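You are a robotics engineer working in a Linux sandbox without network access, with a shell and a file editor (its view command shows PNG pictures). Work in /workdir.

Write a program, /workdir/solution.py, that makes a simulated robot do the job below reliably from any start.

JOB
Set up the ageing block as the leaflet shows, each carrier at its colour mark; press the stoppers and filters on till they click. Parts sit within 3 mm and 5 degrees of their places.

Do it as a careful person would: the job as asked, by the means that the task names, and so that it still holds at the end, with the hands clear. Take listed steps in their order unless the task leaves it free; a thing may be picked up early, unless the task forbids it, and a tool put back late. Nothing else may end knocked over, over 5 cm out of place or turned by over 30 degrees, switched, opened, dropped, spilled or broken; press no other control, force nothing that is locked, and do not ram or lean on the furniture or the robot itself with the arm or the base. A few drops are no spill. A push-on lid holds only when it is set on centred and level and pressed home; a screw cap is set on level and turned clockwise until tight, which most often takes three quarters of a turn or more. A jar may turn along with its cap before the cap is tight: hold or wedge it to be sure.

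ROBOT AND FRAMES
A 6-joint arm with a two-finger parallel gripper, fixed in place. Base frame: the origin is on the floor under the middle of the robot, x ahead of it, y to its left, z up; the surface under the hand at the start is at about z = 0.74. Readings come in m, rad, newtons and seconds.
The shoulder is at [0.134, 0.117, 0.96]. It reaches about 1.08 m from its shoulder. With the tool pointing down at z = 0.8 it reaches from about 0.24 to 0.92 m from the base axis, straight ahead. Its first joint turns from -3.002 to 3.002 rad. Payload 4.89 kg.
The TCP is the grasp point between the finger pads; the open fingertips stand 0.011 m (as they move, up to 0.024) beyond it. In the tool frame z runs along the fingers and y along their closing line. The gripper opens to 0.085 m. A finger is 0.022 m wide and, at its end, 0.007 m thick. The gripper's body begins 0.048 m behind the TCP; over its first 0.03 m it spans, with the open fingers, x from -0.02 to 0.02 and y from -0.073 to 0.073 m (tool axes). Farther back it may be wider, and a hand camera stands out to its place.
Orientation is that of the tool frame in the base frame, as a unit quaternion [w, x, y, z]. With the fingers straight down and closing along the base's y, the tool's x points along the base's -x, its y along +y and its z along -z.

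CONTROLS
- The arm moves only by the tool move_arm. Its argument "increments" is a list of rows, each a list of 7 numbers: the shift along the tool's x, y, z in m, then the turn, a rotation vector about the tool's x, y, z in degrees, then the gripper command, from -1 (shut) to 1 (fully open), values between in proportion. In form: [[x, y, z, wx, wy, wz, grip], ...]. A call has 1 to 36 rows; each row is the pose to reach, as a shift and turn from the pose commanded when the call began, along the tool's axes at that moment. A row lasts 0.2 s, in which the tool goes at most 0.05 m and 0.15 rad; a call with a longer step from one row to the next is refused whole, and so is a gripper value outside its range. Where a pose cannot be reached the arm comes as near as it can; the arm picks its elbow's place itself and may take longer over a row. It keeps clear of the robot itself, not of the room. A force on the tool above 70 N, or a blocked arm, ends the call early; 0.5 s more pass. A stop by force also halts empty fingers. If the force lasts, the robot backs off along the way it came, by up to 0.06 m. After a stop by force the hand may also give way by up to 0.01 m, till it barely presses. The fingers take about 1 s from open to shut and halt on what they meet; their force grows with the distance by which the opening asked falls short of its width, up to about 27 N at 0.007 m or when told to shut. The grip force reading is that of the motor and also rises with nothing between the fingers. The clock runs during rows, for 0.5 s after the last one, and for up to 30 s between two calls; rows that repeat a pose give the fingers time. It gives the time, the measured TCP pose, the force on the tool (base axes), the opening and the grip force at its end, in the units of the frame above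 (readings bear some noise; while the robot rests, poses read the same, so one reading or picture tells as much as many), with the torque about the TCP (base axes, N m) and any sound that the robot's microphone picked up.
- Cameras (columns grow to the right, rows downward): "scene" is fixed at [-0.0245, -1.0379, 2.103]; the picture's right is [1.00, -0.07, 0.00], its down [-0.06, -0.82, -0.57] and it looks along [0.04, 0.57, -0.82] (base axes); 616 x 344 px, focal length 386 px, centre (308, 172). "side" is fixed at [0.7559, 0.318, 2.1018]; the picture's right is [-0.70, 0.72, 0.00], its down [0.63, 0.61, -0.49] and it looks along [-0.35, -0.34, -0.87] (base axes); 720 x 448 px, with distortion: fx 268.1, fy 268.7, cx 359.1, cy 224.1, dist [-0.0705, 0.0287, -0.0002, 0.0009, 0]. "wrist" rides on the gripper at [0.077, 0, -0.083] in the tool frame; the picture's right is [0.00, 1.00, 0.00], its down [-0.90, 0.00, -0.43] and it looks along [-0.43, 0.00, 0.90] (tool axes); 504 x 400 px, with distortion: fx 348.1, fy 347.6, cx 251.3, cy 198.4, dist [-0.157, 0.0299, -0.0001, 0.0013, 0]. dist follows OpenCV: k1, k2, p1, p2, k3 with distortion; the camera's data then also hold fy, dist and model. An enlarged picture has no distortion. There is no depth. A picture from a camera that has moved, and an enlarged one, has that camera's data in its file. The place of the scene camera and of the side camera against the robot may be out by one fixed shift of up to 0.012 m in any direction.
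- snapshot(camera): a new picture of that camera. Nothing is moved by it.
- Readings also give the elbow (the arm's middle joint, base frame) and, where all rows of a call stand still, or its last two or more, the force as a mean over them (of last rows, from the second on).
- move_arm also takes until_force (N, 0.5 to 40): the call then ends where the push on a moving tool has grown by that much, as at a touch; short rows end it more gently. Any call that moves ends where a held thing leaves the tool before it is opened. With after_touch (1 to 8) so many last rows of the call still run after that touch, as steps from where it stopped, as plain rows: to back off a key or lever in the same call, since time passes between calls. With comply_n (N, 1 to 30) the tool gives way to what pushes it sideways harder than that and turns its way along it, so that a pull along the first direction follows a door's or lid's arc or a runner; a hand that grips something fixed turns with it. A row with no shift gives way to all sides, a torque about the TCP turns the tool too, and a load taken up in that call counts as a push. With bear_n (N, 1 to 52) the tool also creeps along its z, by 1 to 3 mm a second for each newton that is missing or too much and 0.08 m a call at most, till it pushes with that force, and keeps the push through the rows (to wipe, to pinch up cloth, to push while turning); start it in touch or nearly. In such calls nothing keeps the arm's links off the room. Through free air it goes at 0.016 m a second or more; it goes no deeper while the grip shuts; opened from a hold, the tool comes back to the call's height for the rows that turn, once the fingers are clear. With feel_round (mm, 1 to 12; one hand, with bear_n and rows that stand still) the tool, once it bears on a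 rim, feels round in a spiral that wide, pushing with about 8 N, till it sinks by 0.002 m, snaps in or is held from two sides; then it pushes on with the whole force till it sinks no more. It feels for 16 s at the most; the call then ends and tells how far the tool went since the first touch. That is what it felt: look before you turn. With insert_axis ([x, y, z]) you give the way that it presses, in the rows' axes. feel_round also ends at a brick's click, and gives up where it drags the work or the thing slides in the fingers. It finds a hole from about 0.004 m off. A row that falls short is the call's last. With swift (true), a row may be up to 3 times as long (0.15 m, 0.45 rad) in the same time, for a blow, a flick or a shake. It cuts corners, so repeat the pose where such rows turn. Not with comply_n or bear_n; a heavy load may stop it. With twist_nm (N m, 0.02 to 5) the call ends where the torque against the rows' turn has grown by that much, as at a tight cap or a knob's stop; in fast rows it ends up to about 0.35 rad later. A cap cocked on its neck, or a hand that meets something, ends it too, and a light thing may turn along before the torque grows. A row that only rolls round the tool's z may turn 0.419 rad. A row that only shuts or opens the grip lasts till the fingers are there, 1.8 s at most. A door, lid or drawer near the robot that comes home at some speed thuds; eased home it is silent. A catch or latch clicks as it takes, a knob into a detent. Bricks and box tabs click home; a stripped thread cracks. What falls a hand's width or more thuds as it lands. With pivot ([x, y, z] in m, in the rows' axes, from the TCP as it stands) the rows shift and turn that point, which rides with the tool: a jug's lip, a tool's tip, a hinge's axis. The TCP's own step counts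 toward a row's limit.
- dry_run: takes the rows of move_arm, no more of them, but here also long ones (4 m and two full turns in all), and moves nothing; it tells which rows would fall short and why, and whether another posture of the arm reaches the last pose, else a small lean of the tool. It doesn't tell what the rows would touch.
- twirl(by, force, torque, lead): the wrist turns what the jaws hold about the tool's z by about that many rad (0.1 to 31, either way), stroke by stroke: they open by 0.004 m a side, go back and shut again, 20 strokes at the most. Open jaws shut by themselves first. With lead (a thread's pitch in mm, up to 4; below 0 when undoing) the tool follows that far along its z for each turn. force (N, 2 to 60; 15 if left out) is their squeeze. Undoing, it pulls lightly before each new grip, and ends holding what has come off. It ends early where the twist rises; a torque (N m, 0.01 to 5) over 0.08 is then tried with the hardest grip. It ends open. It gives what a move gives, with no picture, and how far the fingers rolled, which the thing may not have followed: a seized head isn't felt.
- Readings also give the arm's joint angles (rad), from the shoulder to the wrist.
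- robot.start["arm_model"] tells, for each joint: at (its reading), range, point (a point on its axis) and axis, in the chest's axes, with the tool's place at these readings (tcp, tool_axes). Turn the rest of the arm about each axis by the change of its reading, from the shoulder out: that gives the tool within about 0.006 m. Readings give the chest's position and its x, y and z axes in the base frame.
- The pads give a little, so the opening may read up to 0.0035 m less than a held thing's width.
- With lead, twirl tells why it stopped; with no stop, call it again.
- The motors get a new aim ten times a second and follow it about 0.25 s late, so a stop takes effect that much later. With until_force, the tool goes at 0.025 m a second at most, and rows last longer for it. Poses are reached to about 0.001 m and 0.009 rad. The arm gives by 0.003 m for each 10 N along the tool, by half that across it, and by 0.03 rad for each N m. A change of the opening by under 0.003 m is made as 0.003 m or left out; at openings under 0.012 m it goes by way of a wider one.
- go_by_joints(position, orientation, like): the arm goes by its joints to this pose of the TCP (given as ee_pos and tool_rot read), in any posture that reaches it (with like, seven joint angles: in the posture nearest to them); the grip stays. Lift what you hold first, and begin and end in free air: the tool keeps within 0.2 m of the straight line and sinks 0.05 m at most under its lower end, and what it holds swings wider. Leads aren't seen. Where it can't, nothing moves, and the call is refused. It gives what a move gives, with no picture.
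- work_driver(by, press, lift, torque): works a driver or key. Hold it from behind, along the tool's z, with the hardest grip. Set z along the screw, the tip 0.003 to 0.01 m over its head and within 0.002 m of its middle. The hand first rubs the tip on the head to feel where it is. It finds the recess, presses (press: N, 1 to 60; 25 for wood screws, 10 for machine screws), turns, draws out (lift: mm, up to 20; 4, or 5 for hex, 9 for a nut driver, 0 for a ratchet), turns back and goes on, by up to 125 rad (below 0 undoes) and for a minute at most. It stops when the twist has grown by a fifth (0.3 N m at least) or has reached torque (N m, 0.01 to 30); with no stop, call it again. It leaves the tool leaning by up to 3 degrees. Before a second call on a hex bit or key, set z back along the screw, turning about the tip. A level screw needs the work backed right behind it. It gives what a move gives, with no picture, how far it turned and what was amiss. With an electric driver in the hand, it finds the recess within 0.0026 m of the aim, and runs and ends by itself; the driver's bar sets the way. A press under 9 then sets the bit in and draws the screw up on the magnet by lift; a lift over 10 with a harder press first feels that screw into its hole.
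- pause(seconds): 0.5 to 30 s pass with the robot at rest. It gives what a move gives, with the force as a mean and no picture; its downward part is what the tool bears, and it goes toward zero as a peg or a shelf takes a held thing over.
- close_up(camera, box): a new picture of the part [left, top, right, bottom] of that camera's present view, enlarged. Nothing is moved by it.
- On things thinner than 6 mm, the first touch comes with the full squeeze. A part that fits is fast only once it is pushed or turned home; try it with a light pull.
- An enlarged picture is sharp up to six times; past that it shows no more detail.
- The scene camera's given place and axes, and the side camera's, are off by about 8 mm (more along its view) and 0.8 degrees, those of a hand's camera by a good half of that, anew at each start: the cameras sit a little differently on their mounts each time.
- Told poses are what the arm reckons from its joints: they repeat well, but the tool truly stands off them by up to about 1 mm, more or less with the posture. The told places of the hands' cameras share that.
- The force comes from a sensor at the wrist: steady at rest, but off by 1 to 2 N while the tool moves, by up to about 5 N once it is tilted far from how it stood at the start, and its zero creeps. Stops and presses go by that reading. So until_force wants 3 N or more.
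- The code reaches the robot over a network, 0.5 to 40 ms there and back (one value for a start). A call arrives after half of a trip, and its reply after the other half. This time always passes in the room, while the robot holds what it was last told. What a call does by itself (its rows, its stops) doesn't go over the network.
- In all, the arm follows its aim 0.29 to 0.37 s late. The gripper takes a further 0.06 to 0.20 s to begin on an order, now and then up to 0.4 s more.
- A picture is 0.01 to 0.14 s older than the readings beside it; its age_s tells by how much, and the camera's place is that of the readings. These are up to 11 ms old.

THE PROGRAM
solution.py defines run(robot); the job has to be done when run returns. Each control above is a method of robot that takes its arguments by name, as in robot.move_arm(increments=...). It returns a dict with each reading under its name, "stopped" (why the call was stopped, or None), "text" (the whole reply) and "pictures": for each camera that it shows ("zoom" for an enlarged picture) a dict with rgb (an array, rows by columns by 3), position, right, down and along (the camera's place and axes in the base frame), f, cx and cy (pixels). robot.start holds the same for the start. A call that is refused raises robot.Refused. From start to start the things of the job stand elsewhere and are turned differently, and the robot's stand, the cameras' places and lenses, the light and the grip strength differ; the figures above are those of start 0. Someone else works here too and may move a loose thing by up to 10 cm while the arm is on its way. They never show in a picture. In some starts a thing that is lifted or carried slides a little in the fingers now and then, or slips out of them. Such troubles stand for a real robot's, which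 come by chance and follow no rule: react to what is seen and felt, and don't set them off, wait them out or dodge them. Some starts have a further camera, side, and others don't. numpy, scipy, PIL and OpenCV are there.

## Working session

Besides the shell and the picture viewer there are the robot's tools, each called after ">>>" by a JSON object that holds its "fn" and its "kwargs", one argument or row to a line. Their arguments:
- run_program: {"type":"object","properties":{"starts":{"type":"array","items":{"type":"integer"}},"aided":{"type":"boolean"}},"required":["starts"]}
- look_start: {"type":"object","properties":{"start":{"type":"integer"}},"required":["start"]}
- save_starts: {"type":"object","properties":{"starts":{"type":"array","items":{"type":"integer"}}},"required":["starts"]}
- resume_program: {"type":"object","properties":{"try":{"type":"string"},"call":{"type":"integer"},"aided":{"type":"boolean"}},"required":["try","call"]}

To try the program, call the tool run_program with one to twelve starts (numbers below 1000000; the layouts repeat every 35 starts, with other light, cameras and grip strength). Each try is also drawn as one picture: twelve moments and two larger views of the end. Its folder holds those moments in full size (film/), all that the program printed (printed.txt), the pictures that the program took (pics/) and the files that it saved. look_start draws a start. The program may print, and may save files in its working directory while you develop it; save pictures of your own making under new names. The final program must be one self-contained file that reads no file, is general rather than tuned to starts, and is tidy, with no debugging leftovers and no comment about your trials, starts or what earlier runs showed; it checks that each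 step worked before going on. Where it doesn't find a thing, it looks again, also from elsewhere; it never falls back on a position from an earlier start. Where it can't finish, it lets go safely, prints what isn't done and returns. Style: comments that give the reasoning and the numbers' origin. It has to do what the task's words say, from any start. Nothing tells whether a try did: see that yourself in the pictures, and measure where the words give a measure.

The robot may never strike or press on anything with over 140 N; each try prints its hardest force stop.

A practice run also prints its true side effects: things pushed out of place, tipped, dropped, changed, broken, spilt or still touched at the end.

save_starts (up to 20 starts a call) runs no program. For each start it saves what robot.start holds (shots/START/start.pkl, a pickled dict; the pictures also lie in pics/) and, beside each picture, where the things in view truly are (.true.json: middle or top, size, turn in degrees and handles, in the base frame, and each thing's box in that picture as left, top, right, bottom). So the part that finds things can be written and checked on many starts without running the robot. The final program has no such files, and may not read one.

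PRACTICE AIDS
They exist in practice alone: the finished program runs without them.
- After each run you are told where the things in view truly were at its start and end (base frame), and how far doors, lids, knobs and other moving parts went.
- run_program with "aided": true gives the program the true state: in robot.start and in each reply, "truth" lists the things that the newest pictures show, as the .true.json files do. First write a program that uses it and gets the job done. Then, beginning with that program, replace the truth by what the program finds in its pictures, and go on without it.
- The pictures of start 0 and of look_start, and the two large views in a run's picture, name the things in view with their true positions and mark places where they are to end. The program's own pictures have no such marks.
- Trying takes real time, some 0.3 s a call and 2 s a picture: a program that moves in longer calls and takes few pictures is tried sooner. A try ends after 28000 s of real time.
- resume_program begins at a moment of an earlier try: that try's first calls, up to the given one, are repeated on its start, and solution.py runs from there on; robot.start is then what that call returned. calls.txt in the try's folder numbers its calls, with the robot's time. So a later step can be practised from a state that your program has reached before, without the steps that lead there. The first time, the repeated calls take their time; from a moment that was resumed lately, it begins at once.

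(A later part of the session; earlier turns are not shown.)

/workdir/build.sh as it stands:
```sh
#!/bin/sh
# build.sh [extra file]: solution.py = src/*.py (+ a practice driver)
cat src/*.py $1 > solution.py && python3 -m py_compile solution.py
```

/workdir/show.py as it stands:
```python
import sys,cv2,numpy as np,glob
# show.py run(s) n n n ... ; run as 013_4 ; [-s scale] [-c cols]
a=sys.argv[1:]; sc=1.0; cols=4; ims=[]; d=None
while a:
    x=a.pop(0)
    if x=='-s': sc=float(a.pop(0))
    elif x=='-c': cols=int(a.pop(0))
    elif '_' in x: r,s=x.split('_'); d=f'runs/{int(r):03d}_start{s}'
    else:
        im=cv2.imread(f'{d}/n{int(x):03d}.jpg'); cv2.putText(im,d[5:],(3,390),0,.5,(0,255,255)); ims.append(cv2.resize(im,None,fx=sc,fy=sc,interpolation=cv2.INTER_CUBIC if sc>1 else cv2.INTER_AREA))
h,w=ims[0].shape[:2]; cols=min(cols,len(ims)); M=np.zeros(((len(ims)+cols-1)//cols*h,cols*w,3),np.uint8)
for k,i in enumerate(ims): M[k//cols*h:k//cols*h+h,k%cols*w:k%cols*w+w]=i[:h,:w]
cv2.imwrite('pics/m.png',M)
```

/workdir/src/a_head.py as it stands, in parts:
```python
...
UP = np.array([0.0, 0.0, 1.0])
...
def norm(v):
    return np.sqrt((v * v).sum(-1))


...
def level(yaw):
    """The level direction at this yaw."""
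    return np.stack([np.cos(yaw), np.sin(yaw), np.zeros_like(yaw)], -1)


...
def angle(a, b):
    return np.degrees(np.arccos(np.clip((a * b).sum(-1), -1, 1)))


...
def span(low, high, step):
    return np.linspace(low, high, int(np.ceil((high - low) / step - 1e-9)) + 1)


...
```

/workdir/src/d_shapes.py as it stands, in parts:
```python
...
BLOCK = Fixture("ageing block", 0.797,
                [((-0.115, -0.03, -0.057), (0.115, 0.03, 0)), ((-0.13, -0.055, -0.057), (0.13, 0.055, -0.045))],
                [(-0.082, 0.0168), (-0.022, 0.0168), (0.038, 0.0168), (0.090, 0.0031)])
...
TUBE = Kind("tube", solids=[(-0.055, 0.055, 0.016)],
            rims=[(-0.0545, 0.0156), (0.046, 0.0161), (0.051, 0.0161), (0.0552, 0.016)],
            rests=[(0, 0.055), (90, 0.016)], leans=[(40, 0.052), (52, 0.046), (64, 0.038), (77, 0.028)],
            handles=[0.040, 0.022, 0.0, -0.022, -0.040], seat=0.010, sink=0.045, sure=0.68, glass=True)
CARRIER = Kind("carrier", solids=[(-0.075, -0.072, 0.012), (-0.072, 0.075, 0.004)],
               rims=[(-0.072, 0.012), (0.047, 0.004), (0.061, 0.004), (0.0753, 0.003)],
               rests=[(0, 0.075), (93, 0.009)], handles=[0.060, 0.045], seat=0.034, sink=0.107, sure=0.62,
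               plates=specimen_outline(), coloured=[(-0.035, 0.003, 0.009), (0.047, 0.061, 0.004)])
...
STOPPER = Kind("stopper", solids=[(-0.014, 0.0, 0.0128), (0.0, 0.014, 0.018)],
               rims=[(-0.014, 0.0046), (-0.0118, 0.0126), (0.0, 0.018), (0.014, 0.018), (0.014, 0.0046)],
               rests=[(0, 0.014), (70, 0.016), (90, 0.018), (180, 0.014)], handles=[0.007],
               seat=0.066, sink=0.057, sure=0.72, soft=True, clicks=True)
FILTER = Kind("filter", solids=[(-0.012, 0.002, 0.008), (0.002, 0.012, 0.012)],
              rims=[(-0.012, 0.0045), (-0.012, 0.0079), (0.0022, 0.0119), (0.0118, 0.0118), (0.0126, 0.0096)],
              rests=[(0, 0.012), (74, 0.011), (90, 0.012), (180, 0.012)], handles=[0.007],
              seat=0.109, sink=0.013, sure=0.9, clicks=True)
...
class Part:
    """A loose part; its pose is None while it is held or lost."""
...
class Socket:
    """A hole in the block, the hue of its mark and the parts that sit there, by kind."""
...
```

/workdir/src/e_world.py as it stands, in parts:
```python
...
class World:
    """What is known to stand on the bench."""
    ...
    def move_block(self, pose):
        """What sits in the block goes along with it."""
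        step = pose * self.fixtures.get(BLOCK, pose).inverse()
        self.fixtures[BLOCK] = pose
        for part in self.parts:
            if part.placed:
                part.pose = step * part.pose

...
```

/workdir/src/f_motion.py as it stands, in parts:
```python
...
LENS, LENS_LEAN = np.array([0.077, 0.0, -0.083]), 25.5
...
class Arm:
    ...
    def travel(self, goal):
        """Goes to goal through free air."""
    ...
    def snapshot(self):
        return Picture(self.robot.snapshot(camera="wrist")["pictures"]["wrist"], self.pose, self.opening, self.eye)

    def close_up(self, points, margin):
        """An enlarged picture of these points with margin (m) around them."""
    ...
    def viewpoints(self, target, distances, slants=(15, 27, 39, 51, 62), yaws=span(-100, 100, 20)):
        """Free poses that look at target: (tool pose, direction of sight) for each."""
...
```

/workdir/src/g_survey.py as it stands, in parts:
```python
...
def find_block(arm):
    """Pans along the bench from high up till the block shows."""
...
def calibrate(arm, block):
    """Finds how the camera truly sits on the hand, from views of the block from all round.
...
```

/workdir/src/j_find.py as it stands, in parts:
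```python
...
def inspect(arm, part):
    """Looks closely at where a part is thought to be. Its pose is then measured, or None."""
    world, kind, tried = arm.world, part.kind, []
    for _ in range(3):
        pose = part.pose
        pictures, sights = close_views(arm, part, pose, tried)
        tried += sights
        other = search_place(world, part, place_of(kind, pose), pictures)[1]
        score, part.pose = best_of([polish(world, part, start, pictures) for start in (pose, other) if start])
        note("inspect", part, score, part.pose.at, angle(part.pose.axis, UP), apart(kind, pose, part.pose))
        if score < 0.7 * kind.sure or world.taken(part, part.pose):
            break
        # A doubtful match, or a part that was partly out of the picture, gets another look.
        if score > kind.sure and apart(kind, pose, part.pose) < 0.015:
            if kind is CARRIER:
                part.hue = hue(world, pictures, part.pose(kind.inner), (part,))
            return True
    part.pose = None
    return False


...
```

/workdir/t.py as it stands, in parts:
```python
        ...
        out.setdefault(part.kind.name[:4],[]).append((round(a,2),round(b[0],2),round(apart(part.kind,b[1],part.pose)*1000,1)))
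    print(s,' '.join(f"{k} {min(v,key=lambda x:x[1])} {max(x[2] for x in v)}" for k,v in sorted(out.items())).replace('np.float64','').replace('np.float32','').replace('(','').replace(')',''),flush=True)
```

>>> {"fn": "run_program", "kwargs": {
  "starts": [2,3,6,7,8,9],
  "aided": true
}}

```text
start 2: the program ran to its end; ended at 1061 s after 659 calls; force stops 0; side effects: none; picture: runs/017_start2/film.png
truly, at the start (base frame, m): ageing block middle [0.854, -0.159, 0.768], turned 86.0 degrees; ageing tube middle [0.7, -0.067, 0.795], turned -99.0 degrees; specimen carrier middle [0.803, -0.41, 0.823], turned -90.0 degrees; ageing tube middle [0.7, -0.14, 0.795], turned -88.0 degrees; specimen carrier middle [0.803, -0.48, 0.823], turned -90.0 degrees; ageing tube middle [0.749, -0.228, 0.795], turned -24.0 degrees; specimen carrier middle [0.803, -0.34, 0.823], turned -90.0 degrees; dial thermometer middle [0.995, -0.453, 0.749], turned -86.0 degrees; bored stopper middle [0.632, 0.173, 0.754], turned 123.0 degrees; air filter middle [0.759, -0.477, 0.76], turned -57.0 degrees; bored stopper middle [0.64, 0.056, 0.754], turned -94.0 degrees; air filter middle [0.882, -0.338, 0.752], turned 54.0 degrees; bored stopper middle [0.684, -0.227, 0.754], turned -177.0 degrees; air filter middle [0.737, -0.335, 0.76], turned -146.0 degrees
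truly, at the end (base frame, m): ageing block middle [0.854, -0.159, 0.768], turned 86.0 degrees; ageing tube middle [0.857, -0.121, 0.807], turned -95.0 degrees; specimen carrier middle [0.849, -0.241, 0.831], turned -95.0 degrees; ageing tube middle [0.853, -0.182, 0.807], turned -84.0 degrees; specimen carrier middle [0.854, -0.182, 0.831], turned -95.0 degrees; ageing tube middle [0.849, -0.241, 0.807], turned -24.0 degrees; specimen carrier middle [0.857, -0.122, 0.831], turned -94.0 degrees; dial thermometer middle [0.861, -0.069, 0.795], turned -21.0 degrees; bored stopper middle [0.857, -0.121, 0.862], turned 103.0 degrees; air filter middle [0.853, -0.182, 0.906], turned -39.0 degrees; bored stopper middle [0.849, -0.241, 0.862], turned -112.0 degrees; air filter middle [0.857, -0.122, 0.906], turned 64.0 degrees; bored stopper middle [0.853, -0.182, 0.862], turned -166.0 degrees; air filter middle [0.849, -0.241, 0.906], turned -136.0 degrees; tube board middle [0.77, 0.112, 0.759], turned -90.0 degrees; ageing leaflet middle [1.047, -0.185, 0.873], turned -90.0 degrees
truly, parts that move: brown kit box right lid wing turns from 90 (shut) to 0 (open) degrees: 0 at the start, 0 to 0 on the way, 0 at the end; brown kit box lid turns from 90 (shut) to 0 (open) degrees: 0 at the start, 0 to 0 on the way, 0 at the end; brown kit box lid flap turns from 90 (shut) to 0 (open) degrees: 0 at the start, 0 to 0 on the way, 0 at the end
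filter for bore 2: the filter is no longer where it was
All is set up.

start 3: the program ran to its end; ended at 1038 s after 619 calls; force stops 0; side effects: none; picture: runs/017_start3/film.png
truly, at the start (base frame, m): ageing block middle [0.738, -0.254, 0.768], turned -81.0 degrees; ageing tube middle [0.8, 0.043, 0.782], turned -94.0 degrees; specimen carrier middle [0.7, -0.533, 0.823], turned -87.0 degrees; ageing tube middle [0.548, 0.041, 0.795], turned -175.0 degrees; specimen carrier middle [0.704, -0.603, 0.823], turned -87.0 degrees; ageing tube middle [0.518, -0.062, 0.756], turned 90.0 degrees; specimen carrier middle [0.696, -0.464, 0.823], turned -87.0 degrees; dial thermometer middle [0.619, -0.521, 0.757], turned -77.0 degrees; bored stopper middle [0.643, 0.069, 0.762], turned 48.0 degrees; air filter middle [0.593, -0.692, 0.76], turned 174.0 degrees; bored stopper middle [0.602, -0.218, 0.754], turned 26.0 degrees; air filter middle [0.783, -0.693, 0.752], turned 169.0 degrees; bored stopper middle [0.627, -0.002, 0.762], turned 105.0 degrees; air filter middle [0.791, -0.488, 0.752], turned -59.0 degrees; brown kit box right lid wing middle [0.582, 0.277, 0.741], turned to 0.0 degrees (shut 90.0, open 0.0); brown kit box lid flap middle [0.69, 0.177, 0.741], turned to 0.0 degrees (shut 90.0, open 0.0)
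truly, at the end (base frame, m): ageing block middle [0.738, -0.254, 0.768], turned -81.0 degrees; ageing tube middle [0.736, -0.233, 0.807], turned -88.0 degrees; specimen carrier middle [0.727, -0.173, 0.831], turned -82.0 degrees; ageing tube middle [0.726, -0.173, 0.807], turned 171.0 degrees; specimen carrier middle [0.735, -0.232, 0.831], turned -80.0 degrees; ageing tube middle [0.744, -0.292, 0.807], turned 77.0 degrees; specimen carrier middle [0.745, -0.292, 0.831], turned -79.0 degrees; dial thermometer middle [0.751, -0.344, 0.795], turned 53.0 degrees; bored stopper middle [0.736, -0.233, 0.862], turned 39.0 degrees; air filter middle [0.727, -0.173, 0.906], turned -154.0 degrees; bored stopper middle [0.744, -0.292, 0.862], turned 31.0 degrees; air filter middle [0.745, -0.292, 0.906], turned -175.0 degrees; bored stopper middle [0.726, -0.173, 0.862], turned 85.0 degrees; air filter middle [0.735, -0.232, 0.906], turned -43.0 degrees; ageing leaflet middle [0.939, -0.282, 0.873], turned -88.0 degrees; tube board middle [0.67, 0.012, 0.759], turned -90.0 degrees
truly, parts that move: brown kit box right lid wing turns from 90 (shut) to 0 (open) degrees: 0 at the start, 0 to 0 on the way, 0 at the end; brown kit box lid flap turns from 90 (shut) to 0 (open) degrees: 0 at the start, 0 to 0 on the way, 0 at the end; brown kit box left lid wing turns from 90 (shut) to 0 (open) degrees: 0 at the start, 0 to 0 on the way, 0 at the end; brown kit box lid turns from 90 (shut) to 0 (open) degrees: 0 at the start, 0 to 0 on the way, 0 at the end
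All is set up.

start 6: the program ran to its end; ended at 1305 s after 780 calls; force stops 0; side effects: none; picture: runs/017_start6/film.png
truly, at the start (base frame, m): ageing block middle [0.791, 0.152, 0.768], turned -177.0 degrees; ageing tube middle [0.887, 0.418, 0.795], turned -33.0 degrees; specimen carrier middle [0.797, -0.057, 0.823], turned -99.0 degrees; ageing tube middle [0.774, 0.458, 0.803], turned -113.0 degrees; specimen carrier middle [0.786, -0.126, 0.823], turned -99.0 degrees; ageing tube middle [0.846, 0.303, 0.795], turned -126.0 degrees; specimen carrier middle [0.807, 0.012, 0.823], turned -99.0 degrees; dial thermometer middle [0.649, -0.211, 0.749], turned 34.0 degrees; bored stopper middle [0.665, 0.256, 0.754], turned 8.0 degrees; air filter middle [0.904, -0.062, 0.752], turned -72.0 degrees; bored stopper middle [0.658, 0.402, 0.754], turned 16.0 degrees; air filter middle [0.757, -0.016, 0.76], turned 167.0 degrees; bored stopper middle [0.701, 0.471, 0.762], turned 107.0 degrees; air filter middle [0.666, -0.059, 0.76], turned -9.0 degrees; carrier board middle [0.748, -0.08, 0.759], turned -99.0 degrees
truly, at the end (base frame, m): ageing block middle [0.791, 0.152, 0.768], turned -177.0 degrees; ageing tube middle [0.753, 0.149, 0.807], turned -53.0 degrees; specimen carrier middle [0.873, 0.156, 0.831], turned 1.0 degrees; ageing tube middle [0.873, 0.156, 0.807], turned -133.0 degrees; specimen carrier middle [0.813, 0.152, 0.831], turned 1.0 degrees; ageing tube middle [0.813, 0.153, 0.807], turned -138.0 degrees; specimen carrier middle [0.753, 0.15, 0.831], turned -175.0 degrees; dial thermometer middle [0.701, 0.146, 0.796], turned -143.0 degrees; bored stopper middle [0.753, 0.149, 0.862], turned 34.0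 degrees; air filter middle [0.873, 0.156, 0.906], turned -54.0 degrees; bored stopper middle [0.873, 0.156, 0.862], turned -13.0 degrees; air filter middle [0.813, 0.152, 0.906], turned -172.0 degrees; bored stopper middle [0.813, 0.153, 0.862], turned 79.0 degrees; air filter middle [0.753, 0.15, 0.906], turned 101.0 degrees; carrier board middle [0.748, -0.08, 0.759], turned -99.0 degrees; ageing leaflet middle [1.041, 0.171, 0.873], turned -89.0 degrees
truly, parts that move: brown kit box right lid wing turns from 90 (shut) to 0 (open) degrees: 0 at the start, 0 to 0 on the way, 0 at the end; brown kit box lid flap turns from 90 (shut) to 0 (open) degrees: 0 at the start, 0 to 0 on the way, 0 at the end
thermometer for the small hole: the arm was stopped on its way (stopped in row 6: the held thing left the tool; the commanded pose is now the measured one)
stopper for bore 1: the stopper is no longer where it was
filter for bore 3: the arm was stopped on its way (stopped in row 12: the held thing left the tool; the commanded pose is now the measured one)
All is set up.

start 7: the program ran to its end; ended at 1143 s after 627 calls; force stops 0; side effects: none; picture: runs/017_start7/film.png
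truly, at the start (base frame, m): ageing block middle [0.689, -0.261, 0.768], turned -179.0 degrees; ageing tube middle [0.818, 0.044, 0.756], turned 106.0 degrees; specimen carrier middle [0.721, -0.479, 0.823], turned -90.0 degrees; ageing tube middle [0.892, 0.003, 0.755], turned 94.0 degrees; specimen carrier middle [0.721, -0.549, 0.823], turned -90.0 degrees; ageing tube middle [0.649, -0.017, 0.803], turned -166.0 degrees; specimen carrier middle [0.721, -0.409, 0.823], turned -90.0 degrees; dial thermometer middle [0.567, -0.414, 0.753], turned -118.0 degrees; bored stopper middle [0.644, 0.053, 0.762], turned 95.0 degrees; air filter middle [0.801, -0.397, 0.752], turned -139.0 degrees; bored stopper middle [0.653, -0.143, 0.754], turned -71.0 degrees; air filter middle [0.512, -0.456, 0.751], turned 134.0 degrees; bored stopper middle [0.555, -0.135, 0.754], turned -104.0 degrees; air filter middle [0.592, -0.633, 0.76], turned 40.0 degrees; tube board middle [0.662, 0.065, 0.759], turned -92.0 degrees; brown kit box lid flap middle [0.69, 0.227, 0.741], turned to 0.0 degrees (shut 90.0, open 0.0)
truly, at the end (base frame, m): ageing block middle [0.689, -0.261, 0.768], turned -179.0 degrees; ageing tube middle [0.711, -0.26, 0.807], turned 82.0 degrees; specimen carrier middle [0.771, -0.259, 0.831], turned 1.0 degrees; ageing tube middle [0.651, -0.261, 0.807], turned 106.0 degrees; specimen carrier middle [0.712, -0.261, 0.831], turned 2.0 degrees; ageing tube middle [0.771, -0.258, 0.807], turned -177.0 degrees; specimen carrier middle [0.651, -0.261, 0.831], turned 2.0 degrees; dial thermometer middle [0.598, -0.263, 0.795], turned 53.0 degrees; bored stopper middle [0.771, -0.258, 0.862], turned 79.0 degrees; air filter middle [0.771, -0.259, 0.906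], turned -130.0 degrees; bored stopper middle [0.651, -0.261, 0.862], turned -84.0 degrees; air filter middle [0.651, -0.261, 0.906], turned -30.0 degrees; bored stopper middle [0.711, -0.26, 0.862], turned -104.0 degrees; air filter middle [0.711, -0.261, 0.906], turned 64.0 degrees; ageing leaflet middle [0.947, -0.251, 0.873], turned -90.0 degrees; tube board middle [0.662, 0.065, 0.759], turned -92.0 degrees
truly, parts that move: brown kit box lid flap turns from 90 (shut) to 0 (open) degrees: 0 at the start, 0 to 0 on the way, 0 at the end; brown kit box left lid wing turns from 90 (shut) to 0 (open) degrees: 0 at the start, 0 to 0 on the way, 0 at the end
All is set up.

start 8: the program ran to its end; ended at 1044 s after 605 calls; force stops 0; side effects: none; picture: runs/017_start8/film.png
truly, at the start (base frame, m): ageing block middle [0.442, -0.53, 0.768], turned -140.0 degrees; ageing tube middle [0.609, -0.43, 0.795], turned 116.0 degrees; specimen carrier middle [0.246, -0.694, 0.823], turned -135.0 degrees; ageing tube middle [0.535, -0.314, 0.803], turned 66.0 degrees; specimen carrier middle [0.197, -0.744, 0.823], turned -135.0 degrees; ageing tube middle [0.478, -0.203, 0.795], turned 6.0 degrees; specimen carrier middle [0.296, -0.645, 0.823], turned -135.0 degrees; dial thermometer middle [0.301, -0.76, 0.749], turned -7.0 degrees; bored stopper middle [0.602, -0.217, 0.762], turned 140.0 degrees; air filter middle [0.323, -0.851, 0.752], turned -129.0 degrees; bored stopper middle [0.451, -0.337, 0.757], turned -65.0 degrees; air filter middle [0.074, -0.765, 0.751], turned -26.0 degrees; bored stopper middle [0.275, -0.516, 0.754], turned -65.0 degrees; air filter middle [0.369, -0.707, 0.752], turned 95.0 degrees; carrier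 board middle [0.193, -0.684, 0.759], turned -135.0 degrees; ageing leaflet middle [0.574, -0.694, 0.873], turned -135.0 degrees
truly, at the end (base frame, m): ageing block middle [0.442, -0.53, 0.768], turned -140.0 degrees; ageing tube middle [0.413, -0.555, 0.807], turned 88.0 degrees; specimen carrier middle [0.505, -0.478, 0.831], turned -138.0 degrees; ageing tube middle [0.505, -0.477, 0.807], turned 54.0 degrees; specimen carrier middle [0.459, -0.517, 0.831], turned -140.0 degrees; ageing tube middle [0.459, -0.517, 0.807], turned -12.0 degrees; specimen carrier middle [0.414, -0.556, 0.831], turned -139.0 degrees; dial thermometer middle [0.373, -0.588, 0.796], turned -101.0 degrees; bored stopper middle [0.459, -0.517, 0.862], turned 114.0 degrees; air filter middle [0.505, -0.478, 0.906], turned -103.0 degrees; bored stopper middle [0.413, -0.555, 0.862], turned -80.0 degrees; air filter middle [0.414, -0.556, 0.906], turned -78.0 degrees; bored stopper middle [0.505, -0.477, 0.862], turned -35.0 degrees; air filter middle [0.459, -0.517, 0.906], turned 104.0 degrees; ageing leaflet middle [0.574, -0.694, 0.873], turned -135.0 degrees; carrier board middle [0.193, -0.684, 0.759], turned -135.0 degrees
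truly, parts that move: brown kit box lid turns from 90 (shut) to 0 (open) degrees: 0 at the start, 0 to 0 on the way, 0 at the end; brown kit box lid flap turns from 90 (shut) to 0 (open) degrees: 0 at the start, 0 to 0 on the way, 0 at the end; brown kit box right lid wing turns from 90 (shut) to 0 (open) degrees: 0 at the start, 0 to 0 on the way, 0 at the end
stopper for bore 3: the fingers didn't get hold of the stopper
stopper for bore 3: the fingers didn't get hold of the stopper
All is set up.

start 9: the program ran to its end; ended at 1144 s after 637 calls; force stops 0; side effects: none; picture: runs/017_start9/film.png
truly, at the start (base frame, m): ageing block middle [0.824, -0.207, 0.768], turned -91.0 degrees; ageing tube middle [0.8, 0.148, 0.803], turned -86.0 degrees; specimen carrier middle [0.815, -0.467, 0.823], turned -90.0 degrees; ageing tube middle [0.686, 0.121, 0.803], turned 2.0 degrees; specimen carrier middle [0.815, -0.537, 0.823], turned -90.0 degrees; ageing tube middle [0.705, -0.145, 0.795], turned 107.0 degrees; specimen carrier middle [0.815, -0.397, 0.823], turned -90.0 degrees; dial thermometer middle [0.939, -0.597, 0.749], turned -65.0 degrees; bored stopper middle [0.945, -0.008, 0.754], turned -6.0 degrees; air filter middle [0.648, -0.444, 0.752], turned -14.0 degrees; bored stopper middle [0.889, 0.0, 0.754], turned -4.0 degrees; air filter middle [0.772, -0.414, 0.76], turned -31.0 degrees; bored stopper middle [0.683, -0.083, 0.754], turned 110.0 degrees; air filter middle [0.721, -0.534, 0.76], turned 8.0 degrees; brown kit box right lid wing middle [0.682, 0.327, 0.741], turned to 0.0 degrees (shut 90.0, open 0.0); tube board middle [0.76, 0.075, 0.759], turned -86.0 degrees
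truly, at the end (base frame, m): ageing block middle [0.824, -0.207, 0.768], turned -91.0 degrees; ageing tube middle [0.825, -0.126, 0.807], turned -103.0 degrees; specimen carrier middle [0.825, -0.125, 0.831], turned -88.0 degrees; ageing tube middle [0.824, -0.185, 0.807], turned -22.0 degrees; specimen carrier middle [0.824, -0.186, 0.831], turned -92.0 degrees; ageing tube middle [0.824, -0.246, 0.807], turned 106.0 degrees; specimen carrier middle [0.824, -0.246, 0.831], turned -89.0 degrees; dial thermometer middle [0.822, -0.297, 0.796], turned -3.0 degrees; bored stopper middle [0.824, -0.246, 0.862], turned -114.0 degrees; air filter middle [0.825, -0.125, 0.906], turned 13.0 degrees; bored stopper middle [0.825, -0.126, 0.862], turned -20.0 degrees; air filter middle [0.824, -0.246, 0.906], turned -24.0 degrees; bored stopper middle [0.824, -0.185, 0.862], turned 110.0 degrees; air filter middle [0.824, -0.185, 0.906], turned 29.0 degrees; ageing leaflet middle [1.03, -0.269, 0.873], turned -85.0 degrees; tube board middle [0.76, 0.075, 0.759], turned -86.0 degrees
truly, parts that move: brown kit box right lid wing turns from 90 (shut) to 0 (open) degrees: 0 at the start, 0 to 0 on the way, 0 at the end; brown kit box lid turns from 90 (shut) to 0 (open) degrees: 0 at the start, 0 to 0 on the way, 0 at the end; brown kit box lid flap turns from 90 (shut) to 0 (open) degrees: 0 at the start, 0 to 0 on the way, 0 at the end
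All is set up.
```

```bash
cd /workdir && cat > summ.py <<'E'
import sys,re,glob,numpy as np
# summ.py run [start]: anomalies in the logs
def nums(s): return [float(x) for x in re.findall(r'-?\d+\.?\d*(?:e-?\d+)?',re.sub(r'\[n\d+\]|np.float\d+','',s))]
for d in sorted(glob.glob(f'runs/{int(sys.argv[1]):03d}_start{sys.argv[2] if len(sys.argv)>2 else "*"}'),key=lambda d:int(d.split('start')[1])):
    print('==',d); tw=[]
    for l in open(d+'/log.txt'):
        w=l.split(); 
        if len(w)<2 or not w[0].isdigit(): continue
        k=w[1]; n=nums(l)[1:]; show=False
        if k in('TROUBLE','rim','felt','blocked','gone','block','doubtful','set','aside'): show=True
        if k=='!!' and 'snap' not in l: show=True
        if k=='held': show=n[0]<.5 or np.linalg.norm(n[1:4])>1.5 or np.linalg.norm(n[4:7])>3
        if k=='taken': show=n[0]<.45 or np.linalg.norm(n[1:4])>2.5
        if k=='hover': show=n[0]<.4 or n[1]>.002
        if k=='target': show=n[0]<.5 or np.linalg.norm(n[1:4])>2
        if k=='sits': show=np.mean(n[:2])<.5 or np.linalg.norm(n[2:5])>2.2 or n[5]>2.5
        if k=='inspect': show=n[0]<{'thermometer':.42,'tube':.75,'carrier':.7,'stopper':.78,'filter':.93}[w[2]]
        if k=='plan': show=n[0]>5
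        if k=='push': show=n[0]>22 or (n[0]>6 and n[0]<15)
        if k=='twist': tw.append(f"{n[0]:.1f}"+(f"/{n[-1]:.0f}" if 'TRUE' in l and '[]' not in l else '')); show=n[1]<.42
        if k=='end': print('  twists',' '.join(tw),'real',round(n[0]))
        if show: print(' ',re.sub(r'\s+',' ',l.replace('np.float64','').replace('; the commanded pose is now the measured one',''))[:150])
E
python3 summ.py 17
```

```text
== runs/017_start2
  234 plan thermometer 5.331 True -52.5 29.48 52.5 
  259 held thermometer 0.7948 [-1.402 0.108 -0.597] [-0.116 -0.425 -0.045] first 0.7948 other 0.8253 [n003] 
  894 hover filter [0.035] 0.0001484 True [n073] 
  894 TROUBLE the filter is no longer where it was 
  909 inspect filter 0.02953 [ 0.869 -0.323 0.754] 11.19 0.02236 
  twists 2.4/3 2.1/3 1.4/3 -1.7/-0 2.1/3 3.2/3 -2.5/-0 -0.7/-0 2.0/3 3.7/3 1.5/-1 -2.9/-0 -1.2/-0 -5.5/-1 -1.6/-1 -1.9/-1 -0.9/-0 real 661
== runs/017_start3
  145 doubtful filter 0.9358 [ 0.592 -0.691 0.761] 
  227 doubtful thermometer 0.4121 [ 0.618 -0.521 0.758] 
  294 sits thermometer [0.835 0.926] [-2.449 -0.184 0.443] 0.2216 [n005] 
  349 plan tube 5.342 True -60 19.36 60 
  396 plan tube 5.754 False 60 30.9 60 
  420 set down tube [-0.135 -0.338 1.36 ] stopped in row 6: the force on the tool changed by as much as was asked; the commanded pose now lies on the ro
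  926 twist -12.38 0.2974 [(0.25), (0.3), (0.24)] [-0.368 0.85 1.176] TRUE [(-0.8)] [n072] 
  twists 3.8/2 4.1/2 -0.1/-1 2.4/1 1.7/1 2.3/2 2.2/2 -0.3/-2 13.0/14 12.3/14 -1.2/1 1.5/2 -12.4/-1 -1.0/-1 -0.6/1 2.5/2 2.5/2 real 730
== runs/017_start6
  134 doubtful filter 0.9279 [ 0.664 -0.06 0.761] 
  197 doubtful tube 0.5668 [0.774 0.458 0.804] 
  268 !! thud, thud stopped in row 6: the held thing left the tool [ 0.686 -0.226 0.986] 0 
  268 TROUBLE the arm was stopped on its way (stopped in row 6: the held thing left the tool) 
  300 doubtful thermometer 0.3866 [ 0.621 -0.194 0.75 ] 
  355 held thermometer 0.7688 [-1.629 0.971 -0.396] [-1.269 -1.471 -1.8 ] first 0.7688 other 0.7688 [n005] 
  544 held carrier 0.7507 [0.922 0.737 1.35 ] [-0.192 0.824 -0.15 ] first 0.7507 other 0.7507 [n025] 
  626 held carrier 0.6543 [0.877 0.318 1.599] [-0.098 0.854 2.325] first 0.6543 other 0.6764 [n034] 
  704 held carrier 0.6326 [-0.482 -0.546 -1.32 ] [ 0.132 -0.078 -0.927] first 0.6326 other 0.6749 [n043] 
  744 hover stopper [0.087] 0.0003806 True [n047] 
  744 TROUBLE the stopper is no longer where it was 
  759 inspect stopper 0.03245 [0.649 0.394 0.76 ] 89.38 0.0257 
  961 target 0.5554 [-2.123 -1.418 0. ] [-2.252 -0.924] [n064] 
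  1155 !! thud stopped in row 12: the held thing left the tool [0.738 0.074 1.11 ] 0 
  1155 TROUBLE the arm was stopped on its way (stopped in row 12: the held thing left the tool) 
  1208 plan filter 11.22 False -120 60.24 30 
  1239 set down filter [ 0.057 -0.607 0.814] stopped in row 6: the force on the tool changed by as much as was asked; the commanded pose now lies on the
  twists 4.8/5 5.9/5 -0.9/-1 3.9/1 3.6/1 -0.4/-2 0.4/-1 -2.1/-2 -2.3/-2 -1.0/-2 -4.0/-1 -3.2/-1 -1.7/2 -2.9/-2 -1.7/-2 -0.3/-2 -0.1/2 real 914
== runs/017_start7
  143 doubtful filter 0.9634 [ 0.592 -0.632 0.76 ] 
  202 doubtful tube 0.5792 [ 0.808 -0.914 0.792] 
  240 inspect tube 0.4006 [ 0.791 -0.882 0.792] 40.14 0.06497 
  240 doubtful tube 0.5726 [0.891 0.004 0.755] 
  252 doubtful tube 0.5653 [0.891 0.004 0.755] 
  252 doubtful tube 0.5577 [0.89 0.003 0.758] 
  252 doubtful tube 0.5472 [0.817 0.045 0.756] 
  310 held thermometer 0.8526 [ 2.785 -0.008 0.916] [-0.023 2.264 -0.043] first 0.8526 other 0.8526 [n003] 
  333 sits thermometer [0.959 0.886] [-1.843 -0.432 -0.149] 2.619 [n005] 
  398 plan tube 8.084 False -105 16.49 15 
  424 set down tube [0.174 0.208 7.897] stopped in row 13: the force on the tool changed by as much as was asked; the commanded pose now lies on the row
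  465 held tube 0.7828 [ 1.381 -0.32 0.814] [-0.158 1.452 -0.328] first 0.7828 other 0.788 [n015] 
  493 plan tube 9.839 False -105 21.99 21.09 
  523 set down tube [ 0.477 -0.332 -2.781] stopped in row 9: the force on the tool changed by as much as was asked; the commanded pose now lies on the r
  608 held carrier 0.4742 [-0.136 0.856 -0.821] [-0.258 -0.149 -2.64 ] first 0.4742 other 0.4916 [n027] 
  668 held carrier 0.6992 [-0.286 0.775 -0.486] [-0.247 -0.065 3.483] first 0.6992 other 0.6992 [n034] 
  748 held carrier 0.7097 [-0.112 0.523 -0.025] [-0.135 0.025 3.327] first 0.7097 other 0.7097 [n043] 
  twists -2.7/-2 -0.9/-2 4.6/5 5.2/5 0.9/-0 3.6/4 3.8/4 0.7/1 1.9/-0 0.9/1 -0.7/-0 1.2/-0 0.9/1 1.0/1 real 830
== runs/017_start8
  104 inspect carrier 0.6644 [ 0.295 -0.644 0.824] 0.1076 0.001126 
  197 doubtful tube 0.7377 [ 0.477 -0.201 0.796] 
  233 doubtful tube 0.6459 [ 0.535 -0.315 0.801] 
  745 !! None stopped in row 3: the held thing left the tool [ 0.431 -0.347 0.77 ] 0.0356 
  749 TROUBLE the fingers didn't get hold of the stopper 
  784 TROUBLE the fingers didn't get hold of the stopper 
  twists 1.2/1 -0.5/-0 3.0/2 4.8/2 -1.8/-2 1.6/1 -0.4/-0 -4.1/-2 -2.6/-2 1.2/2 0.6/-0 -3.1/-2 -3.5/-2 -1.0/1 real 729
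== runs/017_start9
  205 doubtful tube 0.5864 [0.799 0.145 0.802] 
  240 doubtful thermometer 0.3757 [ 0.938 -0.599 0.749] 
  293 set down carrier [ 0.227 -0.052 -0.172] stopped in row 7: the force on the tool changed by as much as was asked; the commanded pose now lies on th
  336 set down carrier [-0.391 0.139 -0.172] stopped in row 6: the force on the tool changed by as much as was asked; the commanded pose now lies on the
  352 plan thermometer 8.929 False None 45.66 17.44 
  382 set down thermometer [ 0.243 -0.049 0.735] stopped in row 7: the force on the tool changed by as much as was asked; the commanded pose now lies on
  680 held carrier 0.727 [ 0.211 0.235 -0.354] [-0.767 0.566 -5.261] first 0.727 other 0.727 [n036] 
  943 !! None stopped in row 3: the held thing left the tool [ 0.94 -0.01 0.78] 0.0341 
  1011 held filter 0.833 [ 0.546 -0.154 2.226] [-0.004 0.641 0.031] first 0.833 other 0.8331 [n071] 
  twists 3.9/3 2.7/3 2.9/4 4.9/4 0.3/-1 0.8/2 2.0/3 2.1/3 -2.3/-1 -1.1/-1 1.7/2 1.9/3 -0.7/-1 1.2/2 real 809
```

```bash
cd /workdir && awk '$1>=730 && $1<=860' runs/017_start8/log.txt | sed 's/np.float64//g' | cut -c1-160; echo; awk '$1>=930 && $1<=965' runs/017_start9/log.txt | cut -c1-160; echo; grep -h "grip stopper" runs/017_*/log.txt | cut -c1-80; awk '$1>=395 && $1<=440' runs/017_start7/log.txt | cut -c1-160
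```

```text
740 hover stopper [0.759] 0.0006438 True [n054]
745 !! None stopped in row 3: the held thing left the tool; the commanded pose is now the measured one [ 0.431 -0.347  0.77 ] 0.0356 
745 grip stopper 0.0356 0.036 -30 0.1 [ 3.1 -0.4  3. ] 
749 TROUBLE the fingers didn't get hold of the stopper 
768 inspect stopper 0.8075 [ 0.451 -0.335  0.757] 89.98 0.002019 
768 plan stopper 4.098 True -37.5 52.48 37.5 
776 hover stopper [0.728] 0.0004172 True [n055]
781 grip stopper 0.0335 0.036 -37.5 0 [ 2.5 -1.3  2.6] 
784 TROUBLE the fingers didn't get hold of the stopper 
803 inspect stopper 0.8505 [ 0.45  -0.333  0.757] 90.05 0.001484 
803 plan stopper 4.082 True -30 60.34 30 
810 hover stopper [0.786] 0.0005541 True [n056]
815 grip stopper 0.0345 0.036 -30 2.3 [ 2.8 -0.6  3.2] 
815 taken stopper 0.7455 [-0.237 -1.48  -0.039] [-0.455  0.009 -0.132] [n057]
823 held stopper 0.8673 [ 0.138  0.277 -0.232] [-0.     0.089  0.002] first 0.8673 other 0.9192 [n058]
823 target 0.944 [0.559 0.129 0.   ] [0.446 0.016] [n059]
840 push 15 0.7929 [-0.3  0.7  1.4] 0.0348 False 
843 !! snap stopped in row 11: the force on the tool changed by as much as was asked; the commanded pose now lies on the row's line, as far along as the tool go
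843 push 22 -0.5071 [0.4 1.2 1. ] 0.0348 True 
853 sits stopper [0.878 0.826] [ 0.239  0.168 -0.393] 0.4138 [n060]
857 twist -4.145 0.6161 [(0.59), (0.6), (0.56)] [0.658 0.881 0.467] TRUE [(-2.3)] [n061]

932 inspect stopper 0.9366 [ 0.944 -0.009  0.754] 0.1522 0.000185 
932 plan stopper 1.165 True -15 15.14 15 
938 hover stopper [0.925] 0.0007308 True [n063]
943 !! None stopped in row 3: the held thing left the tool; the commanded pose is now the measured one [ 0.94 -0.01  0.78] 0.0341 
943 grip stopper 0.0341 0.036 -15 2.7 [-0.1  0.3 -0.6] 
943 taken stopper 0.8285 [-0.3   -1.005  0.063] [0.092 0.011 0.086] [n064]
950 held stopper 0.8263 [-0.304  0.226 -0.859] [-0.     0.344  0.012] first 0.8263 other 0.8577 [n065]
950 target 0.9655 [ 0.367 -0.108  0.   ] [ 1.131 -0.391] [n066]

607 grip stopper 0.0348 0.036 0 4.1 [0.9 0.4 0.2] 
698 grip stopper 0.0345 0.036 0 2.9 [0.7 0.4 0. ] 
780 grip stopper 0.0345 0.036 0 2.7 [0.8 0.7 0.3] 
690 grip stopper 0.034 0.036 0 1.9 [ 0.8 -0.4  0.5] 
748 grip stopper 0.0344 0.036 0 4.1 [ 0.4 -0.6  0.8] 
831 grip stopper 0.0336 0.036 0 1.3 [ 0.3 -0.4  0.2] 
818 grip stopper 0.0339 0.036 0 2.5 [-0.1  0.6  2.3] 
889 grip stopper 0.0343 0.036 0 3.1 [ 0.7 -0.5  2. ] 
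956 grip stopper 0.0347 0.036 15 4 [-0.2 -0.9  2.1] 
820 grip stopper 0.0345 0.036 0 2.6 [0.5 0.7 0.5] 
884 grip stopper 0.0341 0.036 0 2.4 [0.5 1.1 0. ] 
944 grip stopper 0.0352 0.036 0 3.2 [0.5 0.9 0.1] 
629 grip stopper 0.0341 0.036 0 1.4 [-0.1 -0.2  0.6] 
683 grip stopper 0.0348 0.036 0 4.8 [0.  0.  1.4] 
745 grip stopper 0.0356 0.036 -30 0.1 [ 3.1 -0.4  3. ] 
781 grip stopper 0.0335 0.036 -37.5 0 [ 2.5 -1.3  2.6] 
815 grip stopper 0.0345 0.036 -30 2.3 [ 2.8 -0.6  3.2] 
815 grip stopper 0.0348 0.036 0 4.9 [-0.5  0.3  0.1] 
878 grip stopper 0.0343 0.036 0 5.6 [ 0.2  0.4 -0.2] 
943 grip stopper 0.0341 0.036 -15 2.7 [-0.1  0.3 -0.6] 
398 inspect tube 0.8769 [0.818 0.045 0.756] 90.27 0.0008173 
398 plan tube 8.084 False -105 16.49 15 
408 hover tube [0.62] 0.001087 True [n011]
412 grip tube 0.0312 0.032 -105 27.8 [-0.4  1.1  1.1] 
412 taken tube 0.7069 [ 0.136 -0.127 -0.05 ] [ 0.412 -0.022  0.097] [n012]
424 set down tube [0.174 0.208 7.897] stopped in row 13: the force on the tool changed by as much as was asked; the commanded pose now lies on the row's line, a
432 inspect tube 0.9784 [ 0.601 -0.076  0.76 ] 85.08 0.007677 
```

```bash
cd /workdir && grep -h "twist" runs/017_start3/log.txt runs/017_start2/log.txt | sed 's/np.float64//g' | awk '{print $1,$3,$4,$(NF-1),$NF}' | tr '\n' ';'; python3 show.py -c 4 -s 0.9 17_3 72 73 58 27 17_2 76 81 57 28 2>&1 | tail -1
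```

```text
535 3.802 0.645 [(2.2)] [n028];541 4.057 0.6363 [(2.2)] [n029];559 -0.0963 0.6332 [(-0.8)] [n031];611 2.441 0.6766 [(1.2)] [n037];617 1.669 0.6277 [(1.2)] [n038];668 2.315 0.6575 [(2.2)] [n044];674 2.247 0.6101 [(2.2)] [n045];730 -0.272 0.5789 [(-1.8)] [n051];788 13.03 0.595 [(14.2)] [n057];793 12.35 0.5738 [(14.2)] [n058];814 -1.233 0.5984 [(1.2)] [n060];870 1.546 0.6089 [(2.2)] [n066];926 -12.38 0.2974 [(-0.8)] [n072];932 -1.003 0.4889 [(-0.8)] [n073];982 -0.5741 0.4946 [(1.2)] [n079];1032 2.477 0.5489 [(2.2)] [n085];1037 2.499 0.5415 [(2.2)] [n086];482 2.4 0.6996 [(3.0)] [n026];487 2.099 0.7316 [(3.0)] [n027];541 1.408 0.6679 [(3.0)] [n033];591 -1.69 0.6495 [(-0.0)] [n039];648 2.066 0.6567 [(3.0)] [n045];653 3.178 0.6996 [(3.0)] [n046];676 -2.495 0.7392 [(-0.0)] [n048];682 -0.6851 0.7265 [(-0.0)] [n049];735 2.01 0.7277 [(3.0)] [n055];741 3.667 0.7096 [(3.0)] [n056];764 1.519 0.7139 [(-1.0)] [n058];818 -2.916 0.6512 [(-0.0)] [n064];824 -1.237 0.6796 [(-0.0)] [n065];873 -5.526 0.4818 [(-1.0)] [n071];879 -1.555 0.5862 [(-1.0)] [n072];1010 -1.901 0.6993 [(-1.0)] [n079];1058 -0.8961 0.581 [(-0.0)] [n085];
```

```bash
cd /workdir && python3 show.py -c 4 -s 0.95 17_3 72 73 60 28 17_2 71 64 56 48
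```

```text
(no output)
```

View /workdir/pics/m.png

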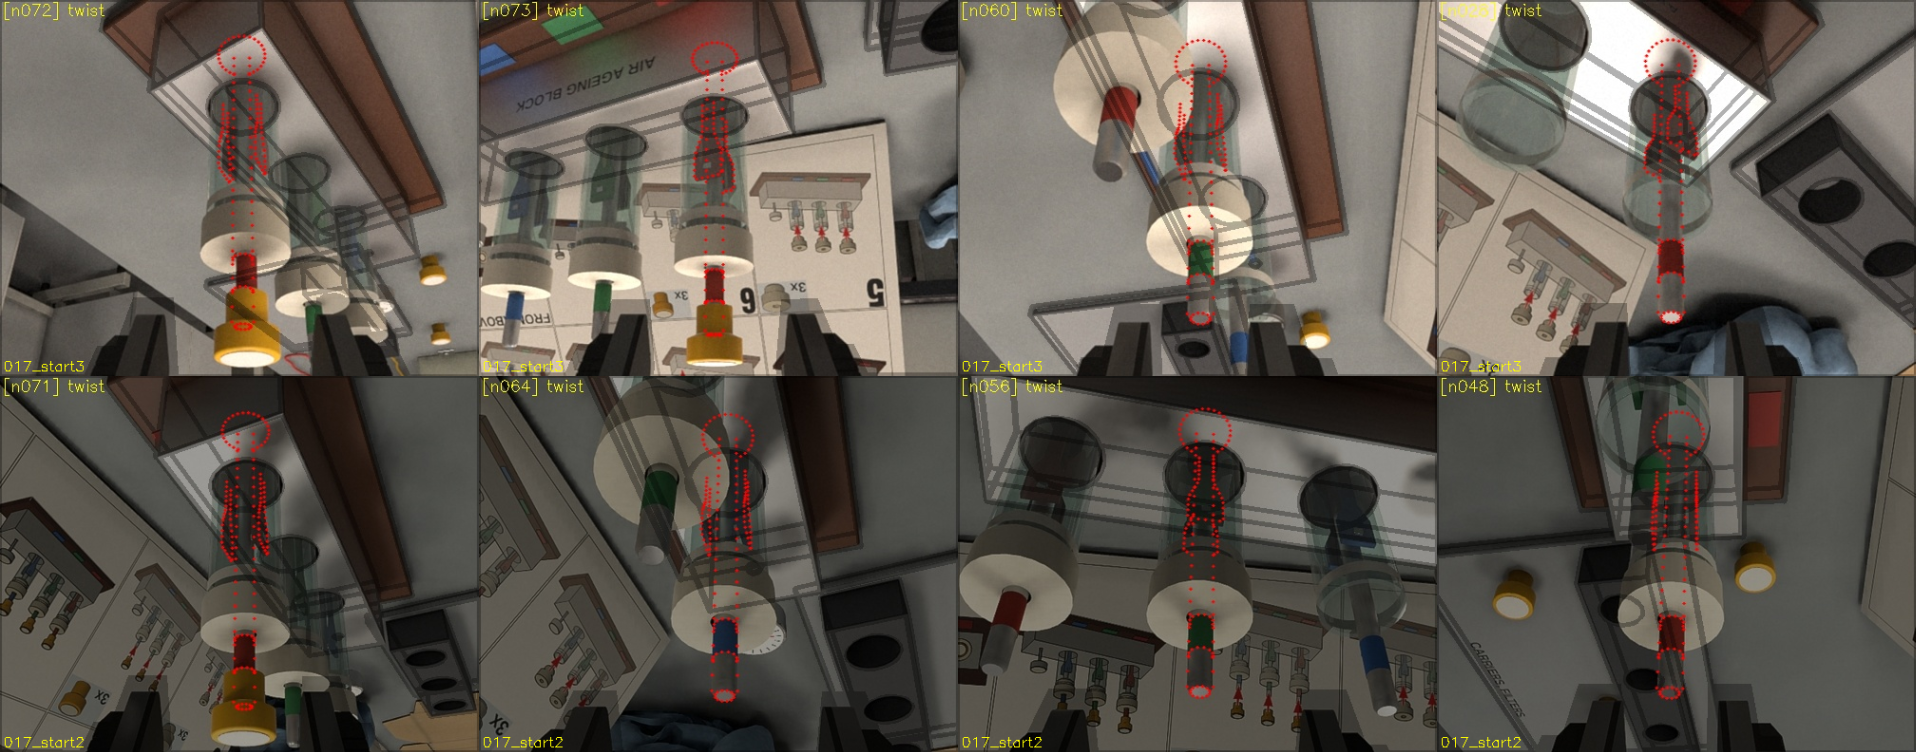

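```bash
cd /workdir && tail -qn1 runs/017_start{2,3,6}/calls.txt; cat > drv/x.py <<'E'


import pickle
def note(*a, **k): pass
def run(robot):
    world = World(); arm = Arm(robot, world)
    world.move_block(find_block(arm))
    block, _ = calibrate(arm, world.fixtures[BLOCK]); world.move_block(block)
    out = []
    for x in BLOCK.holes[:3, 0]:
        for kind in (TUBE, CARRIER, STOPPER, FILTER):
            world.parts.append(Part(kind, Socket("", x).seat(block, kind)))
    for x in BLOCK.holes[:3, 0]:
        seat = Socket("", x).seat(block, CARRIER)
        views = arm.viewpoints(seat(-0.01 * UP), (0.2, 0.23, 0.26, 0.3), slants=(45, 55, 62, 68), yaws=span(-110, 110, 10))
        used = []
        for yaw in (90, -90, 60, -60, 120, -120, 40, -40, 140, -140):
            want = seat.axes @ level(np.radians(yaw)) * np.sin(1.1) - np.cos(1.1) * UP
            tool, sight = min(views, key=lambda v: angle(v[1], want) + 100 * norm(v[0](LENS) - seat.at))
            if angle(sight, want) > 20: continue
            arm.travel(tool)
            p = arm.close_up(seat(np.outer((-0.03, 0.008), UP)), 0.012)
            T = [t for t in arm.robot.snapshot(camera="wrist")["truth"] if t["name"] == "specimen carrier" and norm(np.array(t["centre"]) - seat.at) < 0.02]
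            out.append(dict(rgb=p.rgb, f=p.f, centre=p.centre, cam=(p.camera.at, p.camera.axes), open=p.open, x=x, yaw=yaw, sight=sight, truth=T))
    pickle.dump(dict(block=(block.at, block.axes), pics=out), open("plates.pkl", "wb"))
E
./build.sh drv/x.py
```

```text
659 1060.7 s move_arm
619 1038.4 s move_arm
780 1304.7 s move_arm
```

>>> {"fn": "resume_program", "kwargs": {
  "try": "017_start2",
  "call": 659,
  "aided": true
}}

```text
start 2: the program crashed; ended at 1067 s after 3 calls; force stops 0; side effects: none; picture: runs/018_start2/film.png
truly, at the start (base frame, m): ageing block middle [0.854, -0.159, 0.768], turned 86.0 degrees; ageing tube middle [0.7, -0.067, 0.795], turned -99.0 degrees; specimen carrier middle [0.803, -0.41, 0.823], turned -90.0 degrees; ageing tube middle [0.7, -0.14, 0.795], turned -88.0 degrees; specimen carrier middle [0.803, -0.48, 0.823], turned -90.0 degrees; ageing tube middle [0.749, -0.228, 0.795], turned -24.0 degrees; specimen carrier middle [0.803, -0.34, 0.823], turned -90.0 degrees; dial thermometer middle [0.995, -0.453, 0.749], turned -86.0 degrees; bored stopper middle [0.632, 0.173, 0.754], turned 123.0 degrees; air filter middle [0.759, -0.477, 0.76], turned -57.0 degrees; bored stopper middle [0.64, 0.056, 0.754], turned -94.0 degrees; air filter middle [0.882, -0.338, 0.752], turned 54.0 degrees; bored stopper middle [0.684, -0.227, 0.754], turned -177.0 degrees; air filter middle [0.737, -0.335, 0.76], turned -146.0 degrees
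truly, at the end (base frame, m): ageing block middle [0.854, -0.159, 0.768], turned 86.0 degrees; ageing tube middle [0.857, -0.121, 0.807], turned -95.0 degrees; specimen carrier middle [0.849, -0.241, 0.831], turned -95.0 degrees; ageing tube middle [0.853, -0.182, 0.807], turned -84.0 degrees; specimen carrier middle [0.854, -0.182, 0.831], turned -95.0 degrees; ageing tube middle [0.849, -0.241, 0.807], turned -24.0 degrees; specimen carrier middle [0.857, -0.122, 0.831], turned -94.0 degrees; dial thermometer middle [0.861, -0.069, 0.795], turned -21.0 degrees; bored stopper middle [0.857, -0.121, 0.862], turned 103.0 degrees; air filter middle [0.853, -0.182, 0.906], turned -39.0 degrees; bored stopper middle [0.849, -0.241, 0.862], turned -112.0 degrees; air filter middle [0.857, -0.122, 0.906], turned 64.0 degrees; bored stopper middle [0.853, -0.182, 0.862], turned -166.0 degrees; air filter middle [0.849, -0.241, 0.906], turned -136.0 degrees; ageing leaflet middle [1.047, -0.185, 0.873], turned -90.0 degrees; tube board middle [0.77, 0.112, 0.759], turned -90.0 degrees
truly, parts that move: brown kit box right lid wing turns from 90 (shut) to 0 (open) degrees: 0 at the start, 0 to 0 on the way, 0 at the end; brown kit box lid turns from 90 (shut) to 0 (open) degrees: 0 at the start, 0 to 0 on the way, 0 at the end; brown kit box lid flap turns from 90 (shut) to 0 (open) degrees: 0 at the start, 0 to 0 on the way, 0 at the end
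Traceback (most recent call last):
  File "solution.py", line 2141, in run
    block, _ = calibrate(arm, world.fixtures[BLOCK]); world.move_block(block)
               ~~~~~~~~~^^^^^^^^^^^^^^^^^^^^^^^^^^^^
  File "solution.py", line 1060, in calibrate
    picture = arm.close_up(block(grid((-0.13, 0.13), (-0.055, 0.04), (-0.045, 0))), 0.012)
  File "solution.py", line 871, in close_up
    lens = self.robot.start["pictures"]["wrist"]
           ~~~~~~~~~~~~~~~~~~~~~~~~~~~~^^^^^^^^^
KeyError: 'wrist'
```

>>> {"fn": "resume_program", "kwargs": {
  "try": "017_start6",
  "call": 780,
  "aided": true
}}

```text
start 6: the program crashed; ended at 1376 s after 24 calls; force stops 0; side effects: none; picture: runs/019_start6/film.png
truly, at the start (base frame, m): ageing block middle [0.791, 0.152, 0.768], turned -177.0 degrees; ageing tube middle [0.887, 0.418, 0.795], turned -33.0 degrees; specimen carrier middle [0.797, -0.057, 0.823], turned -99.0 degrees; ageing tube middle [0.774, 0.458, 0.803], turned -113.0 degrees; specimen carrier middle [0.786, -0.126, 0.823], turned -99.0 degrees; ageing tube middle [0.846, 0.303, 0.795], turned -126.0 degrees; specimen carrier middle [0.807, 0.012, 0.823], turned -99.0 degrees; dial thermometer middle [0.649, -0.211, 0.749], turned 34.0 degrees; bored stopper middle [0.665, 0.256, 0.754], turned 8.0 degrees; air filter middle [0.904, -0.062, 0.752], turned -72.0 degrees; bored stopper middle [0.658, 0.402, 0.754], turned 16.0 degrees; air filter middle [0.757, -0.016, 0.76], turned 167.0 degrees; bored stopper middle [0.701, 0.471, 0.762], turned 107.0 degrees; air filter middle [0.666, -0.059, 0.76], turned -9.0 degrees; carrier board middle [0.748, -0.08, 0.759], turned -99.0 degrees
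truly, at the end (base frame, m): ageing block middle [0.791, 0.152, 0.768], turned -177.0 degrees; ageing tube middle [0.753, 0.149, 0.807], turned -53.0 degrees; specimen carrier middle [0.873, 0.156, 0.831], turned 1.0 degrees; ageing tube middle [0.873, 0.156, 0.807], turned -133.0 degrees; specimen carrier middle [0.813, 0.152, 0.831], turned 1.0 degrees; ageing tube middle [0.813, 0.153, 0.807], turned -138.0 degrees; specimen carrier middle [0.753, 0.15, 0.831], turned -175.0 degrees; dial thermometer middle [0.701, 0.146, 0.796], turned -143.0 degrees; bored stopper middle [0.753, 0.149, 0.862], turned 34.0 degrees; air filter middle [0.873, 0.156, 0.906], turned -54.0 degrees; bored stopper middle [0.873, 0.156, 0.862], turned -13.0 degrees; air filter middle [0.813, 0.152, 0.906], turned -172.0 degrees; bored stopper middle [0.813, 0.153, 0.862], turned 79.0 degrees; air filter middle [0.753, 0.15, 0.906], turned 101.0 degrees; ageing leaflet middle [1.041, 0.171, 0.873], turned -89.0 degrees; tube board middle [0.77, 0.462, 0.759], turned -90.0 degrees
truly, parts that move: brown kit box right lid wing turns from 90 (shut) to 0 (open) degrees: 0 at the start, 0 to 0 on the way, 0 at the end; brown kit box lid flap turns from 90 (shut) to 0 (open) degrees: 0 at the start, 0 to 0 on the way, 0 at the end
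Traceback (most recent call last):
  File "solution.py", line 2141, in run
    block, _ = calibrate(arm, world.fixtures[BLOCK]); world.move_block(block)
               ~~~~~~~~~^^^^^^^^^^^^^^^^^^^^^^^^^^^^
  File "solution.py", line 1060, in calibrate
    picture = arm.close_up(block(grid((-0.13, 0.13), (-0.055, 0.04), (-0.045, 0))), 0.012)
  File "solution.py", line 871, in close_up
    lens = self.robot.start["pictures"]["wrist"]
           ~~~~~~~~~~~~~~~~~~~~~~~~~~~~^^^^^^^^^
KeyError: 'wrist'
```

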